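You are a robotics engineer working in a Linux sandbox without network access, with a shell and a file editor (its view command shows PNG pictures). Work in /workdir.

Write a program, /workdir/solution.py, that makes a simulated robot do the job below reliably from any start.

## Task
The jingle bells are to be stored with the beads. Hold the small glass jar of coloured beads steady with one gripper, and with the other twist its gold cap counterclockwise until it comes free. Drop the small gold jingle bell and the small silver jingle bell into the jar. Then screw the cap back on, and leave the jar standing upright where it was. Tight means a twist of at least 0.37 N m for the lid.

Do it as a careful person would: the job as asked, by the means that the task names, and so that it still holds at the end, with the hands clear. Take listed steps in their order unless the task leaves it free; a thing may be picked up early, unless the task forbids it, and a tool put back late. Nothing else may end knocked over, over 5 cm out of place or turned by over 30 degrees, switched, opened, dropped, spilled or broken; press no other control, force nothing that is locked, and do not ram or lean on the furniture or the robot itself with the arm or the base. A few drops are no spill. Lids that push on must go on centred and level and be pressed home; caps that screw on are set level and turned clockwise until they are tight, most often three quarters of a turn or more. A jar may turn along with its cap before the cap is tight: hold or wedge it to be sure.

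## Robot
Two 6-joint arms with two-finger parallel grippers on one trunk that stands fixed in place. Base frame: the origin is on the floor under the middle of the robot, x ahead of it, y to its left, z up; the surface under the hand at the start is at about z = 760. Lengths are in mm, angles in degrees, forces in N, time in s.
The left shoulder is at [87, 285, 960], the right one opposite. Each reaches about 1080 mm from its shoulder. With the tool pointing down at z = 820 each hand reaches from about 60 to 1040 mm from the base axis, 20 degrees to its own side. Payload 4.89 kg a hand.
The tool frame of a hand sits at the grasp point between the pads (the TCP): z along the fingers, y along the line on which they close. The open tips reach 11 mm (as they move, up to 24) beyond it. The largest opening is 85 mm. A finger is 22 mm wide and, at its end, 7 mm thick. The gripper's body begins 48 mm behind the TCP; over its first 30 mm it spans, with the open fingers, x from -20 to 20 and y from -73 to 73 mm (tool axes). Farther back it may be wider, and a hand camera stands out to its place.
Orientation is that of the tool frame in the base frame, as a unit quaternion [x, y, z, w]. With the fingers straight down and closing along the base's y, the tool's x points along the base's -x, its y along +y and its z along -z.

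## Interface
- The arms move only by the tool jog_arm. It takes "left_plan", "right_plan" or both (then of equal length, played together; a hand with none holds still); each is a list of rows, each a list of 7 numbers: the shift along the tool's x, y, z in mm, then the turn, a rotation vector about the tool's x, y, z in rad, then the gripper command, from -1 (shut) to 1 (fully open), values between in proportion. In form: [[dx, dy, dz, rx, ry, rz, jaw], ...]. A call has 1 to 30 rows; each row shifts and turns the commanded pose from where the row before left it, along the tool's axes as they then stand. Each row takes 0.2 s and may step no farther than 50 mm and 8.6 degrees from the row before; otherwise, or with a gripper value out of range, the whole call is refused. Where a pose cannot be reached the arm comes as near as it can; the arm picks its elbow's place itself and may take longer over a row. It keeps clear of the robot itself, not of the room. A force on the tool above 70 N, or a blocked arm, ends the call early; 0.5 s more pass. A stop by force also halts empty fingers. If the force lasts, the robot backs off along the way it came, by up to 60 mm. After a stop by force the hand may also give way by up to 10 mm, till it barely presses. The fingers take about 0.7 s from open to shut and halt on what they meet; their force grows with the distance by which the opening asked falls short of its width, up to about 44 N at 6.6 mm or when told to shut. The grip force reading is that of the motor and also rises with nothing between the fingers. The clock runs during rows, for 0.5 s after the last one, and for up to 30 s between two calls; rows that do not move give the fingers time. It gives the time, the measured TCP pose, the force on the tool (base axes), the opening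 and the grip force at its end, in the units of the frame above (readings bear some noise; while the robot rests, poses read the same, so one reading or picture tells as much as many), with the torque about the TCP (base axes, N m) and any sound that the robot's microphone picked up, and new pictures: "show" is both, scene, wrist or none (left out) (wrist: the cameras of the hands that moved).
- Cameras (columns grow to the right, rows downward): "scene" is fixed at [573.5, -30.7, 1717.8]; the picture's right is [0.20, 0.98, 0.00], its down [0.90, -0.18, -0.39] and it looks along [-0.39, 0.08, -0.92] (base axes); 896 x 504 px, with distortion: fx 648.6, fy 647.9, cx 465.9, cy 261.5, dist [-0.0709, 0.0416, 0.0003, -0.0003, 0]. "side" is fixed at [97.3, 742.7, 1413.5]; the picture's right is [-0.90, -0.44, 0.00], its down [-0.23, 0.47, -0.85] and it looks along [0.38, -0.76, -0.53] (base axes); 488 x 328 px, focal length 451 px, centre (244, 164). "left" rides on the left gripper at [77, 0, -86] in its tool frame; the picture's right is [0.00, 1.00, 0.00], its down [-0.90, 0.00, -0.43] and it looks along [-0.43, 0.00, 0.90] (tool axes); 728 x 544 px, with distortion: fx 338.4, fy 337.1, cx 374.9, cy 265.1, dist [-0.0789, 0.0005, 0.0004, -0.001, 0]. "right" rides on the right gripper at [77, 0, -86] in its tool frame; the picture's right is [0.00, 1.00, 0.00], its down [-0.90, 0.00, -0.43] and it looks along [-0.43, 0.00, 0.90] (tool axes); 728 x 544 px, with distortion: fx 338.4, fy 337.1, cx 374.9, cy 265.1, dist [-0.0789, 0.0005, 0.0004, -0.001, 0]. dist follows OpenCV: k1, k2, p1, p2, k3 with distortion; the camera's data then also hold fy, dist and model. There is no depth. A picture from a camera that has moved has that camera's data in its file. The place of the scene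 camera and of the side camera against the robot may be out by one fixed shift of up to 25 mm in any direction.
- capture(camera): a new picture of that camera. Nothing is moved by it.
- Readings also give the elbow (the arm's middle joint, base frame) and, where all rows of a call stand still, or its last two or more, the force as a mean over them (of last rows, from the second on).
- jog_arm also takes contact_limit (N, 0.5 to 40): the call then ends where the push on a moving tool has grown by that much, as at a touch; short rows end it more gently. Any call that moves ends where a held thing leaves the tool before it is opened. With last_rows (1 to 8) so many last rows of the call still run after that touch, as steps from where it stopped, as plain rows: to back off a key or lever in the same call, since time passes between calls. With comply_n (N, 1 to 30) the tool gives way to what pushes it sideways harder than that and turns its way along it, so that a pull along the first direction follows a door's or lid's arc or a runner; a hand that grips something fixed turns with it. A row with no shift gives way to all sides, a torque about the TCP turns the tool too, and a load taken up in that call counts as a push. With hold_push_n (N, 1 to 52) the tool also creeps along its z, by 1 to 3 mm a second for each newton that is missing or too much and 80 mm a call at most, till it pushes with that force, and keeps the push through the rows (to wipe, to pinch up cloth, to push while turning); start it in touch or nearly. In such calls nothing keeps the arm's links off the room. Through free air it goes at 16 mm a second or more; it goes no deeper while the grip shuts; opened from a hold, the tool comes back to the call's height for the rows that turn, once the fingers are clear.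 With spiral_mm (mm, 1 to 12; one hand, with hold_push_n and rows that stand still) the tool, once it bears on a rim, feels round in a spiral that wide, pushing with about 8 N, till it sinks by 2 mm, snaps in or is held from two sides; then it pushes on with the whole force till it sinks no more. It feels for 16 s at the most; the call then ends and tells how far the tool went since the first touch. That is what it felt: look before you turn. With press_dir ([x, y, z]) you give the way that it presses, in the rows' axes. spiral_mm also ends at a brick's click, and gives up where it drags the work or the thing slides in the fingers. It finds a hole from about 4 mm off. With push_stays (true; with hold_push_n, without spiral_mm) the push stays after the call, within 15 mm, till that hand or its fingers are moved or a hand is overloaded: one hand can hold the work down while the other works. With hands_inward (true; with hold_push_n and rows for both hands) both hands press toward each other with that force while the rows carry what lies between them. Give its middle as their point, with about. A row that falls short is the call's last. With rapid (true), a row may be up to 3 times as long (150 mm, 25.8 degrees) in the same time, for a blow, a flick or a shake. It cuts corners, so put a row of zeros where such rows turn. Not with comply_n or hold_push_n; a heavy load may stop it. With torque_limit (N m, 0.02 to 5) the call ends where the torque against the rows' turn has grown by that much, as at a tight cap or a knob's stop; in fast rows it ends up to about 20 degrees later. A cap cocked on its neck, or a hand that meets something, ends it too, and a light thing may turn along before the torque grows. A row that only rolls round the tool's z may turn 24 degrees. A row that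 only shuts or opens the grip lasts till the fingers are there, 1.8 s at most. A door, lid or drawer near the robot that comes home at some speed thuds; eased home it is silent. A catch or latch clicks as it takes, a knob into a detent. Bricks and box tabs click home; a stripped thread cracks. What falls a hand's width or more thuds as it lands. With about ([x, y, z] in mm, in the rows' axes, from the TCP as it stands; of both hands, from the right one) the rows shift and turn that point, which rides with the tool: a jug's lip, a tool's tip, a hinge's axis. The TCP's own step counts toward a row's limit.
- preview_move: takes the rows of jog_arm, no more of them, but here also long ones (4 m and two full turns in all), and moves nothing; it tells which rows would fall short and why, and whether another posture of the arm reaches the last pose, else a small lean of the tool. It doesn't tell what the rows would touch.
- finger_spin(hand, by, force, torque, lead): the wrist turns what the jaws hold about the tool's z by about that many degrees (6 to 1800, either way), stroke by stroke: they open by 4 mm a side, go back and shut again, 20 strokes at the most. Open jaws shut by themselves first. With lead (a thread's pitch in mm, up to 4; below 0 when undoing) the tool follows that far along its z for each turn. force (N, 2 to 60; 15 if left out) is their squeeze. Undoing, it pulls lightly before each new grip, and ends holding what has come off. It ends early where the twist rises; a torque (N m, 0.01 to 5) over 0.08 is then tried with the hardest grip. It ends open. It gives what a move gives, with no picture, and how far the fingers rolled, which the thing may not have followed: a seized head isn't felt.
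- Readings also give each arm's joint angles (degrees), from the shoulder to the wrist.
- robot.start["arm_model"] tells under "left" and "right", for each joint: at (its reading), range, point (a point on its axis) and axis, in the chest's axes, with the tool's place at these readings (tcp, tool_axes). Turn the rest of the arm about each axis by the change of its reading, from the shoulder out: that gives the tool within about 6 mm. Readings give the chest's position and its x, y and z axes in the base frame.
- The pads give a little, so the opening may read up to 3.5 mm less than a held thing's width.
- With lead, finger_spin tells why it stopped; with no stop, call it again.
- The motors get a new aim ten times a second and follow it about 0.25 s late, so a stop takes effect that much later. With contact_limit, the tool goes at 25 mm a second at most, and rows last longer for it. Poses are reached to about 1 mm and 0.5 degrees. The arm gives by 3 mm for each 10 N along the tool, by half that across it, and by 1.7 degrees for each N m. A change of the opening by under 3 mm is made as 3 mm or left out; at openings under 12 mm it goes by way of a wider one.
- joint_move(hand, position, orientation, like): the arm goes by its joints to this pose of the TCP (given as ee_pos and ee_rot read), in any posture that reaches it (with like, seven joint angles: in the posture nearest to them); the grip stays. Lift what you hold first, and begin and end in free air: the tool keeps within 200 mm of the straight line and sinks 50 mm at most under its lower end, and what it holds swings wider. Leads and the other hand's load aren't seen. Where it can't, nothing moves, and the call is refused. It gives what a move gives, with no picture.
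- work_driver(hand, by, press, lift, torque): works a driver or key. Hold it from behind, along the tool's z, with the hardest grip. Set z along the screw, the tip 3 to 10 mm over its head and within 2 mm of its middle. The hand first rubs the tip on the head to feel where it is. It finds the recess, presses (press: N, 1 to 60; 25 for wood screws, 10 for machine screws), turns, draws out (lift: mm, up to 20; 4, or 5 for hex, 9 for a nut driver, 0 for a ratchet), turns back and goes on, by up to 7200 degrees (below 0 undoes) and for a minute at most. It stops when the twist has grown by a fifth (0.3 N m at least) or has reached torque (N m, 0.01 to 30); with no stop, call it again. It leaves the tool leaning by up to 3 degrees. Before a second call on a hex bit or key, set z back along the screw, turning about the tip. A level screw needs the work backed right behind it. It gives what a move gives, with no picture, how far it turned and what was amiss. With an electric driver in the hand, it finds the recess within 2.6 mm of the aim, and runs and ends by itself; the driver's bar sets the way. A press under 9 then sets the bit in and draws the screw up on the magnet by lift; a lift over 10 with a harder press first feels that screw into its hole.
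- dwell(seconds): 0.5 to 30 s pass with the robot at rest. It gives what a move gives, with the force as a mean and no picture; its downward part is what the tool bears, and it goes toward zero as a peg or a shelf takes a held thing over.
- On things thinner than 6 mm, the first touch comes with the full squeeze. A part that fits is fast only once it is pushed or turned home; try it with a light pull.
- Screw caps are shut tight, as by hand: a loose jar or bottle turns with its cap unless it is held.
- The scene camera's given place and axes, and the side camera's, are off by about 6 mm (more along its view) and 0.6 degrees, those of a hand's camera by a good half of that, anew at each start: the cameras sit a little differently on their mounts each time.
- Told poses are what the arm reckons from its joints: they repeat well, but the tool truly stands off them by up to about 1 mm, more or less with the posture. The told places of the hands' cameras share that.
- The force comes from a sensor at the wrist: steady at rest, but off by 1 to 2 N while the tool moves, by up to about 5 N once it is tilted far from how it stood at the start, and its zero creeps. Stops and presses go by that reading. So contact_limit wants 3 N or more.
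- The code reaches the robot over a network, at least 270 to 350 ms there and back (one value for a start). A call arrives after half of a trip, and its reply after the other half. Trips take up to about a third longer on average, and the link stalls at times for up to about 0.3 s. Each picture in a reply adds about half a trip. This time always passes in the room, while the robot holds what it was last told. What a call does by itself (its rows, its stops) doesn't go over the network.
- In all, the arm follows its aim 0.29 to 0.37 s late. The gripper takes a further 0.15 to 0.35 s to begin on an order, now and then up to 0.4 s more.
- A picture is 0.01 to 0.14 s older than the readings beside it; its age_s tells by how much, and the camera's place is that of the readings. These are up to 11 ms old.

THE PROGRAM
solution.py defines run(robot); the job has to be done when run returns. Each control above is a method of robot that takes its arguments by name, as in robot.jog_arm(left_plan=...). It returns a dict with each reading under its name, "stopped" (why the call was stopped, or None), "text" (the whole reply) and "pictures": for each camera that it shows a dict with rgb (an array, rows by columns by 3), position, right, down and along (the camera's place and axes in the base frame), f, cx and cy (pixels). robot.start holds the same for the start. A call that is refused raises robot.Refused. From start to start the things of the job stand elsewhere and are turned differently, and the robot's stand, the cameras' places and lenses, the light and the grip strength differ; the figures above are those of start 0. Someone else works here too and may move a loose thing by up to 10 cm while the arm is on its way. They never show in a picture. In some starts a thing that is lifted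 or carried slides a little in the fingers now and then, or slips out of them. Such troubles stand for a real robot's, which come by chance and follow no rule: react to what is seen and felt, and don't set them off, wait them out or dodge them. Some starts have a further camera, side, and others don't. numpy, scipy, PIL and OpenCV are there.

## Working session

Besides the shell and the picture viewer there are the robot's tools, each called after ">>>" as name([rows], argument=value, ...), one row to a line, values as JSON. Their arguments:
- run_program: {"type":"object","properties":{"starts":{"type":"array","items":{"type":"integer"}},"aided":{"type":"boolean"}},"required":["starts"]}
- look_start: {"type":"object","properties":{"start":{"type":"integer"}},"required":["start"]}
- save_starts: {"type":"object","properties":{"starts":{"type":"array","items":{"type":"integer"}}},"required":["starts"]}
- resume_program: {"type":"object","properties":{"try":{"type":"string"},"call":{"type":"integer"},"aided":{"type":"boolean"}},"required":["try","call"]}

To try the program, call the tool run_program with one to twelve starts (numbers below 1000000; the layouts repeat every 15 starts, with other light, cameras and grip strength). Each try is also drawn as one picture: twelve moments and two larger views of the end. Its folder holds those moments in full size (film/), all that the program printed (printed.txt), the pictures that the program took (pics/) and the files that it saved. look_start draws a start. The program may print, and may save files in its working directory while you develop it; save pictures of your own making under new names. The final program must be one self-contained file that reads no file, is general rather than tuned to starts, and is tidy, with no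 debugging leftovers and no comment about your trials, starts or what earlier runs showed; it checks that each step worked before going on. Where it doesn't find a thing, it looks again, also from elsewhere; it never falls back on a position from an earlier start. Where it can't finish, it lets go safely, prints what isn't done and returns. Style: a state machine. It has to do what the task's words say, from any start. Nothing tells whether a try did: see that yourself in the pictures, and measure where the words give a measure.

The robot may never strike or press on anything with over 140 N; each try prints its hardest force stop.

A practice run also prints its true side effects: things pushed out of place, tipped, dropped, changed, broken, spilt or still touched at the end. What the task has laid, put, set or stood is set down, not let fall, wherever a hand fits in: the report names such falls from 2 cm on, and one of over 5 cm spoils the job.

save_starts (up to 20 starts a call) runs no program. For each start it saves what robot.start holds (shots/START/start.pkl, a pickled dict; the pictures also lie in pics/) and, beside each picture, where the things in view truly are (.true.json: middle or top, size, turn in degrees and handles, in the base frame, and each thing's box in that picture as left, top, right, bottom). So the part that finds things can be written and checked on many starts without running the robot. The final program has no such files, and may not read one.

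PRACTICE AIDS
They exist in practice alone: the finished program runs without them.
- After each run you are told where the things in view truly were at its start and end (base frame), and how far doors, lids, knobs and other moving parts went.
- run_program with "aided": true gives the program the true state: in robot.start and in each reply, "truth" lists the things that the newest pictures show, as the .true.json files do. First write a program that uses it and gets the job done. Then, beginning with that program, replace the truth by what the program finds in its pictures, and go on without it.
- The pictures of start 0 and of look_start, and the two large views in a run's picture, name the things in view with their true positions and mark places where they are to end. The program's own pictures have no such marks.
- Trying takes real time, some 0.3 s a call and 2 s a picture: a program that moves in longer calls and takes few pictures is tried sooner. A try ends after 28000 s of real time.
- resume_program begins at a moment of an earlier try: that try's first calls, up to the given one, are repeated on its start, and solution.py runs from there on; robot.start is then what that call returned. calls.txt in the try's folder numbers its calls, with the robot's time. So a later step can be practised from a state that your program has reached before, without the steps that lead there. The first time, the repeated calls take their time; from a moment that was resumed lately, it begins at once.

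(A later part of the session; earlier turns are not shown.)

View /workdir/tmp/a.png

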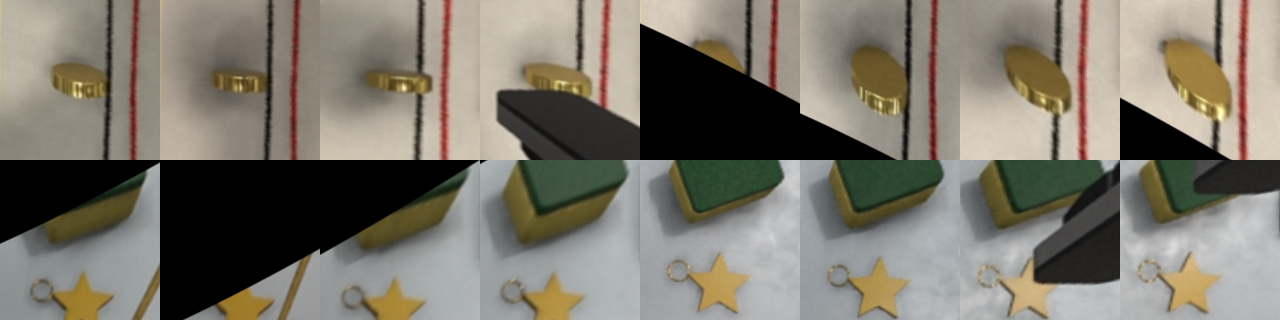

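```bash
cd /workdir && wc -l src/*.py && cat build.sh
```

```text
   64 src/10_head.py
  338 src/20_robot.py
  387 src/30_view.py
  739 src/50_job.py
   67 src/90_spy.py
   59 src/95_inject.py
 1654 total
#!/bin/bash
# build.sh [dev]: final file, or with the logging wrapper
cd /workdir
if [ "$1" = dev ]; then cat src/10_head.py src/20_robot.py src/30_view.py src/50_job.py src/90_spy.py $2 > solution.py
else cat src/10_head.py src/20_robot.py src/30_view.py src/50_job.py | grep -v '^ *note(' > solution.py; fi
python3 -c "compile(open('solution.py').read(),'s','exec')"
```

```bash
cd /workdir && cat src/10_head.py src/20_robot.py
```

```text
"""Store two jingle bells in a screw-capped jar of beads.

One hand holds the jar from the side while the other unscrews the cap. That hand lays the cap
on the table, drops the bells in and sets the cap back on; then the jar is held again and the
cap is screwed tight. Everything is found with the hand cameras.

Lengths are in mm, angles in degrees, forces in N and torques in N m. A hand's pose is
(x, y, z, yaw, tilt): the fingers point `tilt` below the horizontal toward the bearing `yaw`
and close along a level line; at a tilt of 90 they point down, the camera on the `yaw` side.
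"""
from collections import Counter
from functools import partial

import cv2
import numpy as np
from scipy.ndimage import gaussian_filter1d
from scipy.sparse.csgraph import connected_components
from scipy.spatial.distance import cdist
from scipy.spatial.transform import Rotation

# The things of the job.
TABLE = 760.0
WORK_AREA = (170.0, -560.0), (860.0, 640.0)
JAR_RADIUS = 30.0
RIM = TABLE + 88.0
RING_RADIUS, RING_HEIGHT = 23.75, TABLE + 72.0      # the gold ring at the foot of the neck
CAP_RADIUS, CAP_HEIGHT = 25.0, 13.8                 # to the rounded edge of its top
CAP_TOP = TABLE + 90.0                              # screwed down
CAP_LIFT = 3.5                                      # how much higher it sits before the thread takes
ON_RIM = RIM + CAP_HEIGHT                           # its top where it has missed the neck
THREAD_PITCH = 4.0
BELL_RADIUS = 8.0
BELL_HEIGHT = TABLE + BELL_RADIUS
WIDTHS = {"jar": (52, 65), "cap": (45, 55), "bell": (10, 22)}       # as the fingers read them

# How they are handled.
OPEN, SHUT = 85.0, 0.0
HOLD_TILT, HOLD_HEIGHT, HOLD_SETBACK = 20.0, TABLE + 38.0, 4.0
STAND_OFF = 110.0           # where the holding hand begins its way in
STROKE = 45.0               # either side of the hold's bearing, clear of the holding hand's camera
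CAP_GAP, BELL_GAP = 66.0, 36.0
CAP_GRIP = 10.0             # TCP above the cap's top
TIP = 24.0                  # TCP above the tips of the shut fingers
BELL_GRIP = 18.5            # TCP above the bell's middle
LOOK = 60.0                 # TCP above a thing while it is measured
SIGHT_BASE = 95.0           # level distance from the camera to the edge that is measured
STRAY = 130.0               # how far from its last place a thing is looked for
CARRY = RIM + 36.0          # TCP height at which the fingers and their load clear the jar
HIGH = TABLE + 320.0        # and that at which the hands look the table over and rest
TIGHT, FIRM = 0.37, 0.60    # the twist asked for, and the one aimed at
MOST_TWIST = 1.3            # beyond which the jar would turn in the holding hand
PULL = 6.0                  # by which the hand draws on the cap to feel whether it is free
FLIP_TILTS = 115.0, 25.0    # between which a fallen cap is given a quarter turn
FLAT, ON_EDGE = (7.0, 19.0), (25.5, 12.0)       # height of its middle, and how far beyond the TCP that is gripped
LINK_MARGIN = 40.0          # room that the robot wants between one arm's links and the other arm
OVERLAP = 18.0              # by which the padded shapes of hand and clutter may meet at a grasp
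NO_POSTS = np.zeros((0, 4))
MOST_VISITS = 14            # to one state
MAP_PITCH = 3.0
BLANK = 0.022               # contrast under which a picture shows nothing


class Stuck(Exception):
    """The job can't go on."""


# ---------------------------------------------------------------- geometry of the robot

def make_pose(xy, z, yaw, tilt=90.0):
    return np.array([xy[0], xy[1], z, yaw, tilt], float)


def tool_axes(pose):
    """The tool's x, y and z axes as columns."""
    yaw, tilt = np.radians(pose[3:])
    ahead = np.array([np.cos(yaw), np.sin(yaw), 0.0])
    up = np.array([0.0, 0.0, 1.0])
    x = np.sin(tilt) * ahead + np.cos(tilt) * up
    y = np.array([np.sin(yaw), -np.cos(yaw), 0.0])
    return np.column_stack([x, y, np.cos(tilt) * ahead - np.sin(tilt) * up])


def backed(pose, distance):
    """The pose drawn back along the fingers."""
    return pose - np.r_[tool_axes(pose)[:, 2] * distance, 0.0, 0.0]


def at_height(pose, z):
    return make_pose(pose, z, *pose[3:])


def steps_between(start, goal, step, turn):
    """Evenly spaced poses after start, up to goal."""
    count = np.ceil(max(1.0, np.linalg.norm((goal - start)[:3]) / step,
                        np.linalg.norm((goal - start)[3:]) / turn))
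    return list(np.linspace(start, goal, int(count) + 1)[1:])


def ball_row(a, b, radius):
    """Balls (x, y, z, radius) that fill a rod from a to b."""
    count = int(np.linalg.norm(np.subtract(b, a)) / (0.8 * radius)) + 2
    return np.column_stack([np.linspace(a, b, count), np.full(count, radius)])


def hand_balls(gap, load=None):
    """The gripper with its camera and what it carries, as balls in the tool frame."""
    half = gap / 2
    tip = np.interp(gap, [16, 35, 51, 68, 85], [24, 23, 20.5, 16.7, 11])
    parts = [[[81, 0, -102, 19], [52, 0, -119, 12], [0, 0, -136, 40]],
             ball_row((-44, -8, -96), (-44, 8, -96), 14), ball_row((-44, -8, -115), (-44, 8, -115), 14),
             ball_row((0, -12, -68), (0, 12, -68), 21), ball_row((0, -25, -92), (0, 25, -92), 21)]
    for side in (-1, 1):
        for x in (-5, 5):
            parts.append(ball_row((x, side * (half + 6), tip - 7), (x, side * (half + 6), tip - 35), 8))
        parts.append(ball_row((0, side * (half + 4), tip - 52), (0, side * (half + 20), tip - 54), 15))
        parts.append(ball_row((0, side * (half + 20), tip - 54), (0, side * 59, -80), 14))
    if load == "cap":
        ring = spokes(np.array([0, 0, CAP_GRIP + 7]), np.radians(np.arange(0, 360, 30)), [18])[:, 0]
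        parts.append(np.column_stack([ring, np.full(len(ring), 8)]))
    if load == "bell":
        parts.append([0, 0, BELL_GRIP, BELL_RADIUS])
    return np.vstack(parts)


def room_between(balls, others):
    """Least distance between two sets of balls."""
    return float((cdist(balls[:, :3], others[:, :3]) - balls[:, 3:] - others[:, 3]).min())


def room_around(balls, posts):
    """Least distance from the balls to each upright post (x, y, top, radius) on the table."""
    beside = np.maximum(cdist(balls[:, :2], posts[:, :2]) - posts[:, 3], 0)
    above = np.maximum(balls[:, 2:3] - posts[:, 2], 0)
    return (np.hypot(beside, above) - balls[:, 3:]).min(axis=0)


class Arm:
    """Kinematics of one arm, from the model that the robot gives."""
    JOINTS = [0, 1, 3, 4, 5, 6]

    def __init__(self, start, name):
        model, chest = start["arm_model"][name], np.array(start["chest position"])
        self.zero = np.array(model["at"])[self.JOINTS]
        self.points = np.array(model["point"])[self.JOINTS] + chest
        self.axes = np.array(model["axis"])[self.JOINTS]
        self.axes /= np.linalg.norm(self.axes, axis=1, keepdims=True)
        self.tcp, self.tool = np.array(model["tcp"]) + chest, np.array(model["tool_axes"]).T
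        self.limits = np.array(model["range"])[self.JOINTS] + [8, -8]
        self.limits[4] = [22, 158]      # away from the straight wrist
        self.limits[3, 1] = 190         # wrist joints above the hand

    def forward(self, joints):
        turns = Rotation.from_rotvec(self.axes * np.radians(joints - self.zero)[:, None]).as_matrix()
        turn, shift, points, axes = np.eye(3), np.zeros(3), [], []
        for point, axis, own in zip(self.points, self.axes, turns):
            points.append(turn @ point + shift)
            axes.append(turn @ axis)
            shift, turn = shift + turn @ (point - own @ point), turn @ own
        return turn @ self.tcp + shift, turn @ self.tool, np.array(points), np.array(axes)

    def solve(self, pose, joints):
        """Joint angles for a pose, in the posture of the given ones; None if out of reach."""
        joints, wanted = np.array(joints, float), tool_axes(pose)
        for _ in range(30):
            tcp, tool, points, axes = self.forward(joints)
            error = np.r_[(pose[:3] - tcp) / 300, cv2.Rodrigues(wanted @ tool.T)[0].ravel()]
            if np.linalg.norm(error) < 2e-3:
                inside = (self.limits[:, 0] < joints) & (joints < self.limits[:, 1])
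                return joints if inside.all() else None
            jacobian = np.vstack([np.cross(axes, tcp - points).T / 300, axes.T])
            change = np.linalg.solve(jacobian.T @ jacobian + 1e-4 * np.eye(6), jacobian.T @ error)
            joints += np.degrees(change * min(1.0, 0.5 / np.abs(change).max()))
        return None

    def balls(self, joints):
        """The links from the shoulder to the gripper as balls."""
        tcp, tool, (_, shoulder, elbow, wrist1, wrist2, _), axes = self.forward(joints)
        upper = elbow - axes[1] * ((elbow - shoulder) @ axes[1])
        middle = tcp - 242 * tool[:, 2]
        return np.vstack([ball_row(shoulder, upper, 58), ball_row(upper, elbow, 66),
                          ball_row(elbow, wrist1, 48), ball_row(wrist1, wrist2, 52),
                          ball_row(wrist2, middle, 52), ball_row(middle - 10 * tool[:, 2], middle, 50),
                          ball_row(middle, tcp - 160 * tool[:, 2], 42)])


# ---------------------------------------------------------------- moving the hands

def routes(start, goal):
    """Ways of going up or down, across and up or down again; the shortest first, then the highest."""
    way = (goal - start)[:2]
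    aside = np.array([-way[1], way[0]]) / (np.linalg.norm(way) + 1e-6)
    far = np.linalg.norm(way) > 30
    low, high = min(start[2], goal[2]), max(start[2], goal[2], CARRY if far else TABLE)
    found = []
    for z in {high, *np.arange(low, HIGH + 30, 30)}:
        for bow in (0, -80, 80, -160, 160) if far else (0,):
            middle = at_height((start + goal) / 2, z) + np.r_[bow * aside, 0, 0, 0]
            length = 2 * max(z - high, 0) + 1.5 * abs(bow) - 0.2 * min(z, high)
            found.append((length, [at_height(start, z), middle, at_height(goal, z), goal]))
    return [route for _, route in sorted(found, key=lambda item: item[0])]


class Link:
    """The robot together with its latest readings."""

    def __init__(self, robot):
        self.robot, self.reading = robot, robot.start
        self.hands = Hand(self, "left"), Hand(self, "right")

    def jog(self, plans, **options):
        """Play rows for one hand or both; returns why they ended early, or None."""
        length = max(len(rows) for rows in plans.values())
        plans = {hand: rows + [hand.still_row()] * (length - len(rows)) for hand, rows in plans.items()}
        stop = None
        for first in range(0, length, 30):
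            chunk = {hand.name + "_plan": rows[first:first + 30] for hand, rows in plans.items()}
            self.reading = self.robot.jog_arm(**chunk, **options)
            stop = self.reading["stopped"] or ("fell short" if "out of reach" in self.reading["text"] else None)
            if stop:
                break
        for hand in plans:
            if stop or "hold_push_n" in options or hand.lag() > 5:
                hand.take_measured_pose()
        return stop


class Hand:
    """One arm and its gripper; keeps track of the pose and the opening last commanded."""

    def __init__(self, link, name):
        self.link, self.name = link, name
        self.side = 1 if name == "left" else -1
        self.arm = Arm(link.reading, name)
        self.rest = make_pose((400, 480 * self.side), HIGH, 180)
        self.asked_gap = self.gap
        self.load = None                # "cap" or "bell" while it is carried
        self.load_source = None         # the pose at which it was taken
        self.closed_gap = 0.0           # where the fingers last halted
        self.camera_offset = None       # correction of the camera's place, in the tool frame
        self.sight_error = 0.0          # how far to the camera's side things still seem to lie, per mm below it
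        self.pose = make_pose((0, 0), 0, 180)
        self.take_measured_pose()

    def read(self, what):
        return np.array(self.link.reading[f"{self.name}_{what}"], float)

    @property
    def other(self):
        return self.link.hands[self.side > 0]

    @property
    def position(self):
        return self.read("ee_pos")

    @property
    def axes(self):
        return Rotation.from_quat(self.read("ee_rot")).as_matrix()

    @property
    def gap(self):
        return float(self.read("finger_gap"))

    @property
    def joints(self):
        return self.read("joint angles")[Arm.JOINTS]

    def lag(self):
        return np.linalg.norm(self.position - self.pose[:3])

    def take_measured_pose(self):
        axes = self.aim = self.axes
        yaw = np.degrees(np.arctan2(axes[0, 1], -axes[1, 1]))
        yaw += 360 * np.round((self.pose[3] - yaw) / 360)
        self.pose = np.r_[self.position, yaw, np.degrees(np.arctan2(-axes[2, 2], axes[2, 0]))]

    def still_row(self):
        return [0.0] * 6 + [float(np.clip(2 * self.asked_gap / OPEN - 1, -1, 1))]

    def rows_through(self, waypoints, step=35.0, turn=7.5):
        """Rows along straight lines through the waypoints, which become the commanded pose."""
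        rows = []
        for waypoint in waypoints:
            for pose in steps_between(self.pose, waypoint, step, turn):
                axes = tool_axes(pose)
                shift = self.aim.T @ (pose - self.pose)[:3]
                twist = Rotation.from_matrix(self.aim.T @ axes).as_rotvec()
                rows.append([*map(float, shift), *map(float, twist), self.still_row()[6]])
                self.pose, self.aim = pose, axes
        return rows

    def move(self, *waypoints, step=35.0, turn=7.5, rest=0, **options):
        rows = self.rows_through(waypoints, step, turn) + [self.still_row()] * rest
        return self.link.jog({self: rows}, **options)

    def settle(self, pose, within=0.3):
        """Creep until the measured place is the one asked."""
        for _ in range(3):
            miss = pose[:3] - self.position
            if np.linalg.norm(miss[:2]) < within and abs(miss[2]) < 2 * within:
                break
            self.take_measured_pose()
            self.move(pose, step=5.0, rest=2)

    def grip(self, gap):
        """Drive the fingers to an opening; returns the one that they reach."""
        self.asked_gap = gap
        self.link.jog({self: [self.still_row()]})
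        return self.gap

    def close_on(self, thing):
        """Shut the fingers; whether they halt at that thing's width."""
        self.closed_gap = self.grip(SHUT)
        return WIDTHS[thing][0] < self.closed_gap < WIDTHS[thing][1]

    def carry(self, thing):
        self.load, self.load_source = thing, self.pose

    def lost_grip(self):
        return self.gap < self.closed_gap - 3.5

    def lost_load(self):
        return self.load is not None and self.lost_grip()

    def picture(self):
        """What View takes: a new picture of this hand's camera and the robot's shape."""
        picture = self.link.robot.capture(camera=self.name)["pictures"][self.name]
        return picture, np.vstack([self.shape(with_load=False)[0], *self.other.shape()])

    def look(self):
        return View(*self.picture(), self.axes @ self.camera_offset)

    def shape(self, pose=None, joints=None, gap=None, with_load=True):
        """(balls of the gripper, balls of the arm), as they are now or as they would be."""
        pose = self.pose if pose is None else pose
        gripper = hand_balls(max(self.gap, self.asked_gap) if gap is None else gap, self.load if with_load else None)
        gripper[:, :3] = gripper[:, :3] @ tool_axes(pose).T + pose[:3]
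        return gripper, self.arm.balls(self.joints if joints is None else joints)

    def seed(self, pose):
        """Joint angles for a pose with the elbow up and the wrist unwound; None if out of reach."""
        reach = pose[:2] - self.arm.points[0, :2]
        swing = -self.side * np.degrees(np.arctan2(reach[1], reach[0])) - 15
        joints = [swing, 0, 110, 110, 90, swing + self.side * (pose[3] - 180)]
        above = make_pose(pose, max(pose[2], TABLE + 200), pose[3])
        for between in [above] + steps_between(above, pose, 100, 25):
            joints = None if joints is None else self.arm.solve(between, joints)
        return joints

    def shape_at_rest(self):
        return self.shape(self.rest, self.seed(self.rest))

    def rooms(self, poses, joints, posts, other, gap=None):
        """At each pose in turn, the clearances from each post, from the table and from the other arm's shape."""
        for pose in poses:
            joints = None if joints is None else self.arm.solve(pose, joints)
            if joints is None:
                yield np.full(len(posts) + 3, -np.inf)
                return
            gripper, arm = self.shape(pose, joints, gap)
            whole = np.vstack([gripper, arm])
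            links = min(room_between(arm, other[0]), room_between(whole, other[1]))
            yield np.r_[room_around(whole, posts), (arm[:, 2] - arm[:, 3]).min() - TABLE,
                        room_between(gripper, other[0]), links - LINK_MARGIN]

    def room(self, poses, posts, other, gap=None):
        """Least clearance over poses that would be taken one after the other."""
        return min(rooms.min() for rooms in self.rooms(poses, self.seed(poses[0]), posts, other, gap))

    def plan(self, goal, posts, wanted):
        """The shortest route that keeps the wanted room, except near its ends; else the roomiest free one."""
        other = self.other.shape()
        ends = [(pose, next(self.rooms([pose], joints, posts, other)))
                for pose, joints in ((self.pose, self.joints), (goal, self.seed(goal)))]
        best, most = None, -np.inf
        for route in routes(self.pose, goal) if np.isfinite(ends[1][1]).all() else []:
            poses = sum((steps_between(a, b, 25, 12) for a, b in zip([self.pose] + route, route)), [])
            spare = np.inf
            for pose, rooms in zip(poses, self.rooms(poses, self.joints, posts, other)):
                needs = np.minimum(*(near + 0.3 * np.linalg.norm((pose - end)[:3]) - 3 for end, near in ends))
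                hits = (rooms < np.minimum(needs, 0) - 3).any() or not np.isfinite(rooms).all()
                spare = -np.inf if hits else min(spare, (rooms - np.minimum(needs, wanted)).min())
                if spare <= most:
                    break
            if spare > most:
                best, most = route, spare
            if most >= 0:
                break
        if best is None:
            raise Stuck(f"the {self.name} hand has no free way to {goal[:3].round()}")
        return best

    def travel(self, goal, posts):
        """Go to a pose through free air. Ends early only if the load is lost."""
        for wanted in (10 if self.load else 20, 45, 70):
            if np.allclose(goal, self.pose):
                return
            route = self.plan(goal, posts, wanted)
            waypoints = [b for a, b in zip([self.pose] + route, route) if not np.allclose(a, b)]
            stop = self.move(*waypoints, step=15.0 if self.load else 35.0)
            if not stop or self.lost_load():
                return
        raise Stuck(f"the {self.name} hand's way is blocked: {stop}")
```

```bash
cd /workdir && cat src/30_view.py
```

```text
# ---------------------------------------------------------------- seeing

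def blur(image, sigma):
    return cv2.GaussianBlur(image, (0, 0), sigma)


def ramp(value, none, full):
    """0 at `none`, 1 at `full` and in proportion between."""
    return float(np.clip((value - none) / (full - none), 0, 1))


def level_grid(low, high, z, pitch):
    """Points of a level grid between two corners, x along the columns and y along the rows."""
    x, y = np.meshgrid(*(np.arange(a, b, pitch, dtype=np.float32) for a, b in zip(low, high)))
    return np.dstack([x, y, np.full_like(x, z)])


def spokes(centre, angles, radii):
    """Points at the radii (columns) along level spokes (rows) round a centre."""
    ways = np.column_stack([np.cos(angles), np.sin(angles), np.zeros(len(angles))])
    return centre + ways[:, None] * np.asarray(radii, float)[:, None]


def band_kernel(inner, outer, pitch):
    """Averages over a ring-shaped band."""
    reach = np.ceil(outer / pitch)
    distance = np.hypot(*np.mgrid[-reach:reach + 1, -reach:reach + 1]) * pitch
    band = ((inner <= distance) & (distance <= outer)).astype(np.float32)
    return band / band.sum()


def peaks(grid, score, least, spacing, most):
    """The grid's points at the highest local maxima of a score."""
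    top = (score == cv2.dilate(score, np.ones((spacing, spacing), np.uint8))) & (score > least)
    return grid[top][np.argsort(-score[top])[:most]].astype(float)


class View:
    """A picture with the model of its camera; `balls` are the parts of the robot that may be in it."""

    def __init__(self, picture, balls, offset=0.0):
        self.position = np.array(picture["position"], float) + offset
        self.axes = np.array([picture["right"], picture["down"], picture["along"]], float)
        self.focal = np.array([picture["f"], picture.get("fy", picture["f"])], np.float32)
        self.centre = np.array([picture["cx"], picture["cy"]], np.float32)
        self.dist = np.array(picture.get("dist", np.zeros(5)), float)

        rgb = np.asarray(picture["rgb"], np.float32)
        grey = rgb.mean(axis=2)
        light = (grey > np.percentile(grey, 70)) & (rgb.max(axis=2) < 250)
        white = np.median(rgb[light], axis=0) if light.any() else np.full(3, 250, np.float32)
        self.rgb = rgb / white          # the table is about 1 in each colour
        red, green, blue = cv2.split(self.rgb)
        self.grey = (red + green + blue) / 3
        self.yellow = np.minimum(red, 1.25 * green) - blue - np.maximum(green - red, 0)
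        self.gold = blur(self.yellow, 0.7) / (blur(red, 0.7) + 0.08)
        self.beads = (np.dstack([red - 1.9 * green, green - 1.25 * red]) > 0.03).astype(np.uint8)    # red, green

        tones = np.log(self.rgb + 0.15)
        self.edges = blur(tones, 1.5) - blur(tones, 4.0)
        self.busy = np.abs(self.edges).max(axis=2)

        self.free = np.ones(grey.shape, np.float32)
        depths = (balls[:, :3] - self.position) @ self.axes[2]
        for pixel, depth, radius in zip(self.project(balls[:, :3]), depths, balls[:, 3]):
            if depth > radius and np.abs(pixel).max() < 2000:
                size = 1.1 * self.focal[0] * radius / depth + 12
                cv2.circle(self.free, tuple(int(v) for v in pixel), int(size), 0, -1)

    def project(self, points):
        """Pixels (column, row) of points; off the picture for those out of view."""
        local = np.subtract(points, self.position, dtype=np.float32) @ self.axes.T.astype(np.float32)
        depth = np.maximum(local[..., 2], 1e-3)
        x, y = np.clip(local[..., 0] / depth, -9, 9), np.clip(local[..., 1] / depth, -9, 9)
        k1, k2, p1, p2, k3 = map(float, self.dist)
        r2 = np.minimum(x * x + y * y, 3.0)
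        gain = 1 + r2 * (k1 + r2 * (k2 + r2 * k3))
        u = x * gain + 2 * p1 * x * y + p2 * (r2 + 2 * x * x)
        v = y * gain + p1 * (r2 + 2 * y * y) + 2 * p2 * x * y
        return np.stack([u, v], -1) * self.focal + self.centre

    def sample(self, points, *images):
        """The images' values at a 2D array of points; zero outside the picture."""
        pixels = self.project(points)
        return [cv2.remap(image, pixels, None, cv2.INTER_LINEAR) for image in images]

    def onto_plane(self, points, z):
        """Where the points would be taken to lie if they were at the height z."""
        rays = points - self.position
        return self.position + rays * (z - self.position[2]) / rays[..., 2:]

    def bearing(self, point):
        """Direction from the camera to a point, seen from above, in radians."""
        return np.arctan2(*(point - self.position)[1::-1])


def fit_circle(view, centre, radius, angles, response, reach):
    """Shift a level circle to where a response along its spokes is strongest.

    Returns its centre and the share of the spokes that respond there rather than elsewhere.
    """
    centre = np.array(centre, float)
    ways, each = np.column_stack([np.cos(angles), np.sin(angles)]), np.arange(len(angles))
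    pixel = np.linalg.norm(centre - view.position) / float(view.focal[0])
    pitch = pixel / 4
    for width in (reach, 2 * pixel):
        offsets = np.arange(-1.5 * width - 4 * pixel, 1.5 * width + 4 * pixel, pitch)
        yellow, grey = np.mean([view.sample(spokes(centre, angles + side, radius + offsets), view.yellow, view.grey)
                                for side in (-0.02, 0.0, 0.02)], axis=0)
        strength = np.maximum(response(yellow, grey, pitch), 0)
        shifts = width * np.mgrid[-1:1:41j, -1:1:41j].reshape(2, -1).T
        votes = strength[each, np.rint((shifts @ ways.T - offsets[0]) / pitch).astype(int)]
        best = np.sqrt(votes + 0.02).sum(axis=1).argmax()
        centre[:2] += shifts[best]
    return centre, float(np.mean(votes[best] > np.maximum(0.6 * strength.max(axis=1), 0.035)))


def gold_edge(yellow, grey, _pitch):
    """Where the yellow falls off outward; a step in brightness counts too, for glare or a yellow ground."""
    fall, step = (-8 * gaussian_filter1d(profiles, 3, axis=1, order=1) for profiles in (yellow, np.log(grey + 0.15)))
    return fall + 0.3 * np.abs(step)


def gold_band(yellow, _grey, pitch):
    return 2 * (gaussian_filter1d(yellow, 1.0 / pitch, axis=1) - gaussian_filter1d(yellow, 2.5 / pitch, axis=1))


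def fit_cap(view, top, reach=5.0):
    """The middle of the cap's top, by the far part of its edge."""
    angles = view.bearing(top) + np.radians(np.linspace(-100, 100, 50))
    return fit_circle(view, top, CAP_RADIUS, angles, gold_edge, reach)


def fit_ring(view, centre, reach=5.0, arc=180):
    """The middle of the open neck's ring; `arc` is how much is in sight either side of its near point."""
    angles = view.bearing(centre) + np.pi + np.radians(np.linspace(-arc, arc, 60))
    return fit_circle(view, centre, RING_RADIUS, angles, gold_band, reach)


def gold_circles(view, low, high, z, inside, outside):
    """Places at the height z where a band round them is gold and other bands aren't."""
    pitch = 1.5
    grid = level_grid(np.subtract(low, 35), np.add(high, 35), z, pitch)
    gold = np.clip(view.sample(grid, view.gold)[0], 0, 0.45)
    score = cv2.filter2D(gold, -1, band_kernel(*inside, pitch))
    score -= np.mean([cv2.filter2D(gold, -1, band_kernel(*band, pitch)) for band in outside], axis=0)
    return peaks(grid, score, 0.06, 15, 6)


def find_caps(view, low, high, z):
    """(top, how sure) of the caps between two corners whose top is at the height z."""
    found = []
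    for guess in gold_circles(view, low, high, z, (19, 25), [(27, 33)]):
        away = spokes(np.zeros(3), [view.bearing(guess)], [1.0])[0, 0]
        top, share = fit_cap(view, guess + 6 * away, reach=11.0)
        face = view.sample(spokes(top, np.radians(np.arange(0, 360, 10)), [5, 11, 17, 23]), view.gold, view.grey)
        filled = np.mean((face[0] > 0.2) | (face[1] > 1.05))
        found.append((top, share * ramp(filled, 0.5, 0.85)))
    return found


def find_rings(view, low, high):
    """(middle, how sure) of the rings of open necks between two corners."""
    found = []
    for guess in gold_circles(view, low, high, RING_HEIGHT, (22, 26), [(15, 20), (28, 33)]):
        centre, share = fit_ring(view, guess)
        inside = view.sample(spokes(centre, np.radians(np.arange(0, 360, 10)), [5, 10, 15]), view.gold)[0]
        found.append((centre, share * ramp(np.mean(inside > 0.25), 0.6, 0.35)))
    return found


def find_jars(view, low, high, top):
    """(place, how sure) of jars of beads: of the cap's top at that height or, with none, of the ring."""
    found = []
    for place, sure in find_rings(view, low, high) if top is None else find_caps(view, low, high, top):
        filling = [spokes(np.r_[place[:2], TABLE + z], np.radians(np.arange(0, 360, 15)), [8, 15, 22])
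                   for z in (10, 22, 34)]
        beads = view.sample(np.vstack(filling), view.beads)[0].mean(axis=(0, 1)).min()
        found.append((place, sure * (0.5 + 0.5 * ramp(beads, 0.0, 0.012))))
    return found


def find_open_jars(view, low, high):
    return find_jars(view, low, high, None)


def find_laid_caps(view, low, high):
    return find_caps(view, low, high, TABLE + CAP_HEIGHT)


def find_caps_on_edge(view, low, high):
    """(middle, how sure) of gold patches that have the size of a cap standing on its edge."""
    found = []
    for place in gold_circles(view, low, high, TABLE + CAP_RADIUS, (0, 16), [(34, 44)]):
        for _ in range(3):
            patch, distance = facing_patch(view, place, 36)
            gold = (view.sample(patch, view.gold)[0] > 0.3) & (distance < 36)
            place = view.onto_plane(patch[gold].mean(axis=0), place[2]) if gold.any() else place
        found.append((place, ramp(gold.sum(), 350, 550) * ramp(gold.sum(), 3000, 2400)))
    return found


def camera_offset(views, tcp, axes, gap):
    """By how much a hand's camera sits off its given place, in the tool frame.

    The open fingertips are dark against the table. The views must be of one hand, turned alike
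    in all of them; tcp is its place in the last.
    """
    brightest = np.log(np.max([view.grey for view in views], axis=0) + 0.05)
    near, far, inner, outer, tip = 9.8, -12.2, gap / 2, gap / 2 + 7.0, 10.3
    edges = [((near, inner + 1.5, tip), (near, outer - 1, tip), (1, 0, 1)),     # from, to, outward
             ((near - 3, inner, tip), (far + 3, inner, tip), (0, -1, 0.5)),
             ((far, inner, tip - 3), (far, inner, tip - 22), (0, -1, 0)),
             ((near, outer, tip - 2), (near, outer, tip - 8), (0, 1, 0))]
    points = np.vstack([np.linspace(a, b, 8) for a, b, _ in edges])
    normals = np.repeat([np.divide(n, np.linalg.norm(n)) for _, _, n in edges], 8, axis=0)
    points, normals = (np.vstack([v, v * [1, -1, 1]]) @ axes.T for v in (points, normals))
    offset = np.zeros(3)
    for step, count in ((1.5, 9), (0.6, 4), (0.2, 4)):
        trials = offset + step * np.mgrid[(slice(-count, count + 1),) * 3].reshape(3, -1).T
        seen = tcp + points - (trials @ axes.T)[:, None]
        image, probe = blur(brightest, 1.0 + step), (0.3 + 0.7 * step) * normals
        contrast = views[-1].sample(seen + probe, image)[0] - views[-1].sample(seen - probe, image)[0]
        offset = trials[contrast.mean(axis=1).argmax()]
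    return offset


def facing_patch(view, centre, half=18):
    """Points 1 mm apart on a square that faces the camera, and their distances from its middle."""
    ahead = (centre - view.position) / np.linalg.norm(centre - view.position)
    across = np.cross(ahead, view.axes[1])
    across /= np.linalg.norm(across)
    down, right = np.mgrid[-half:half + 1, -half:half + 1]
    return centre + right[..., None] * across + down[..., None] * np.cross(ahead, across), np.hypot(down, right)


def glints(image, size):
    return cv2.morphologyEx(image, cv2.MORPH_TOPHAT, np.ones((size, size), np.uint8))


def middle_of_glints(view, centre):
    """The middle of a bell whose outline hardly shows; its glints lie a little above it."""
    for reach in (11, 7):
        patch, distance = facing_patch(view, centre)
        grey = np.log(blur(view.sample(patch, view.grey)[0], 0.6) + 0.15)
        shine = glints(grey, 5) * np.exp(-(distance / reach) ** 4)
        weights = np.maximum(shine - 0.3 * shine.max(), 0).ravel() + 1e-9
        centre = view.onto_plane(np.average(patch.reshape(-1, 3), 0, weights), BELL_HEIGHT + 2) - [0, 0, 2]
    return centre


def judge_bell(view, centre, kind):
    """How sure it is that a small shiny ball of that metal lies on the table at a place."""
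    patch, distance = facing_patch(view, centre)
    rgb, gold, free = view.sample(patch, view.rgb, view.gold, view.free)
    core, body, outline, ground = distance < 5, distance < 6.5, distance < 10, (12 < distance) & (distance < 18)

    tones = np.log(blur(rgb, 0.6) + 0.15)
    grey, around = tones.mean(axis=2), tones[ground] - np.median(tones[ground], axis=0)
    slopes = np.stack(np.gradient(grey), -1)[distance < 8.5]
    slopes /= np.maximum(np.linalg.norm(slopes, axis=1, keepdims=True), 0.05)
    weakest, strongest = np.linalg.eigvalsh(slopes.T @ slopes / len(slopes))
    colour = rgb[body].mean(axis=0)
    golden = ramp(np.mean(gold[body] > 0.3), 0.5, 0.8)
    silvery = (ramp(np.ptp(colour) / (colour.max() + 0.01), 0.25, 0.12)
               * ramp(np.percentile(gold[distance < 8.5], 92) - np.median(gold[ground]), 0.17, 0.1)
               * ramp(np.percentile(grey[body], 20) - np.median(grey[ground]), -0.95, -0.7))
    marks = {"colour": golden if kind == "gold" else silvery,
             "round": ramp(weakest / (strongest + 1e-6), 0.3, 0.55),
             "glint": ramp(glints(grey, 7)[core].max(), 0.05, 0.16),
             "darker": ramp(np.median(tones[ground, 2]) - np.median(tones[body, 2]), 0.02, 0.14),
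             "even ground": ramp(np.percentile(np.abs(around).max(axis=1), 58), 0.26, 0.14),
             "plain ground": ramp(np.percentile(np.ptp(around, axis=1), 65), 0.1, 0.05),
             "light ground": ramp(np.median(rgb[ground]), 0.25, 0.4) * ramp(np.mean(gold[ground] > 0.3), 0.4, 0.1),
             "in sight": ramp(free[outline].mean(), 0.7, 0.95)}
    return float(np.prod(list(marks.values())))


def find_bells(view, low, high, kind):
    """(middle, how sure) of what looks like a gold or a silver bell on the table between two corners."""
    grid = level_grid(np.subtract(low, 20), np.add(high, 20), BELL_HEIGHT, 1.0)
    grey, yellow, free = view.sample(grid, blur(view.grey, 0.7), blur(view.yellow, 0.7), view.free)
    busy = np.minimum(np.hypot(*np.gradient(np.log(grey + 0.15))) + np.hypot(*np.gradient(yellow)), 0.1)
    busy *= cv2.erode(free, np.ones((5, 5), np.uint8)) > 0.9
    score = cv2.filter2D(busy, -1, band_kernel(0, 9, 1.0)) - cv2.filter2D(busy, -1, band_kernel(12, 18, 1.0)) / 2
    found = [(place, judge_bell(view, place, kind)) for place in peaks(grid, score, 0.035, 11, 200)]
    return [(middle_of_glints(view, place) if kind == "silver" else place, sure)
            for place, sure in found if sure > 0.3]


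def raised_points(view, others):
    """Points of the edges in a view that the other views show to stand above the table."""
    ground = level_grid(*WORK_AREA, TABLE, MAP_PITCH)
    seen = view.sample(ground, view.free)[0] > 0.9
    if not seen.any():
        return np.zeros((0, 3))
    rows, columns = np.nonzero(seen)
    ground = ground[rows.min():rows.max() + 1, columns.min():columns.max() + 1]
    rise = (view.position - ground) / (view.position[2] - TABLE)

    def window(image):
        return cv2.blur(image, (5, 5))

    def detail(source, points):
        edges, free = source.sample(points, source.edges, source.free)
        return edges, window(np.einsum("ijk,ijk->ij", edges, edges)), window(free) > 0.99

    own, own_power, own_free = detail(view, ground)
    heights, matches = np.arange(0.0, 240.0, 6.0), []
    for height in heights:
        total, count = 0.0, 0.0
        for other in others:
            edges, power, free = detail(other, ground + height * rise)
            total = total + free * 2 * window(np.einsum("ijk,ijk->ij", own, edges)) / (own_power + power + 1e-4)
            count = count + free
        matches.append(np.where(count > 0, total / (count + 0.15), np.nan))
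    matches = np.array(matches)
    flat = np.fmax(matches[0], matches[1])
    matches = np.nan_to_num(matches)
    best = matches.max(axis=0)
    height = heights[(matches > best - 0.02).argmax(axis=0)]
    raised = own_free & (own_power > 0.001) & (best > 0.7) & (best > flat + 0.25)
    return (ground + height[..., None] * rise)[raised]


def find_posts(sweeps):
    """Upright posts (x, y, top, radius) that cover what stands on the table; a sweep is one camera's views."""
    points = np.vstack([raised_points(view, [other for other in sweep if other is not view])
                        for sweep in sweeps for view in sweep])
    cells, counts = np.unique(np.round(points / 12), axis=0, return_counts=True)
    points = 12 * cells[counts >= 6]
    if len(points) == 0:
        return NO_POSTS
    showing, denying = 0, 0
    for view in sum(sweeps, []):
        busy, free = view.sample(points[None], cv2.dilate(view.busy, np.ones((11, 11), np.uint8)), view.free)
        showing, denying = showing + (free[0] > 0.9), denying + ((free[0] > 0.9) & (busy[0] < BLANK))
    points = points[(denying <= showing // 6) & (showing >= 3)]
    _, clump = connected_components(cdist(points, points) < 38, directed=False)
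    standing = [n for n in set(clump) if (clump == n).sum() >= 5 and points[clump == n, 2].min() < TABLE + 70]
    tops = {(x, y): z for x, y, z in points[np.isin(clump, standing)]}
    return np.array([[x, y, z + 6, 9] for (x, y), z in tops.items()], float).reshape(-1, 4)


def bare_radii(view):
    """For each point of a grid over the work area, how far round it the view shows nothing but table."""
    busy, grey, gold, free = view.sample(level_grid(*WORK_AREA, TABLE, MAP_PITCH),
                                         view.busy, view.grey, view.gold, view.free)
    bare = (free > 0.9) & (busy < 2 * BLANK) & (grey > 0.45) & (np.abs(cv2.medianBlur(gold, 5)) < 0.09)
    return MAP_PITCH * cv2.distanceTransform(np.pad(bare, 1).astype(np.uint8), cv2.DIST_L2, 5)[1:-1, 1:-1]


class Chart:
    """What sweeps over the table have shown: the things looked for, the clutter and the bare places."""

    def __init__(self, finders):
        self.finders = finders
        self.sightings = {name: [] for name in finders}
        self.posts, self.bare = NO_POSTS, 0.0

    def add(self, sweeps):
        self.posts = np.vstack([self.posts, find_posts(sweeps)])
        for view in sum(sweeps, []):
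            self.bare = np.maximum(self.bare, bare_radii(view))
            for name, find in self.finders.items():
                self.sightings[name].append([item for item in find(view, *WORK_AREA) if item[1] > 0.3])

    def weigh(self, name, guess):
        """The mean of the sightings of a thing near a place, and their summed sureness."""
        near = [[item for item in items if np.linalg.norm(item[0] - guess) < 10] for items in self.sightings[name]]
        if not any(near):
            return guess, 0.0
        places, sures = zip(*(max(items, key=lambda item: item[1]) for items in near if items))
        return np.average(places, axis=0, weights=sures), float(np.sum(np.square(sures)))

    def agreed(self, name, before=None):
        """The place of a thing on which the views agree best, bar the look-alikes that an earlier chart shows."""
        options = [self.weigh(name, guess) for guess, _ in sum(self.sightings[name], [])
                   if before is None or before.weigh(name, guess)[1] < 1.05]
        return max(options, key=lambda option: option[1], default=(None, 0.0))

    def bare_round(self, xy):
        """How far round a place there is nothing but table."""
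        column, row = np.clip((xy - WORK_AREA[0]) / MAP_PITCH, 0, np.array(self.bare.shape[::-1]) - 1)
        return self.bare[int(round(row)), int(round(column))]
```

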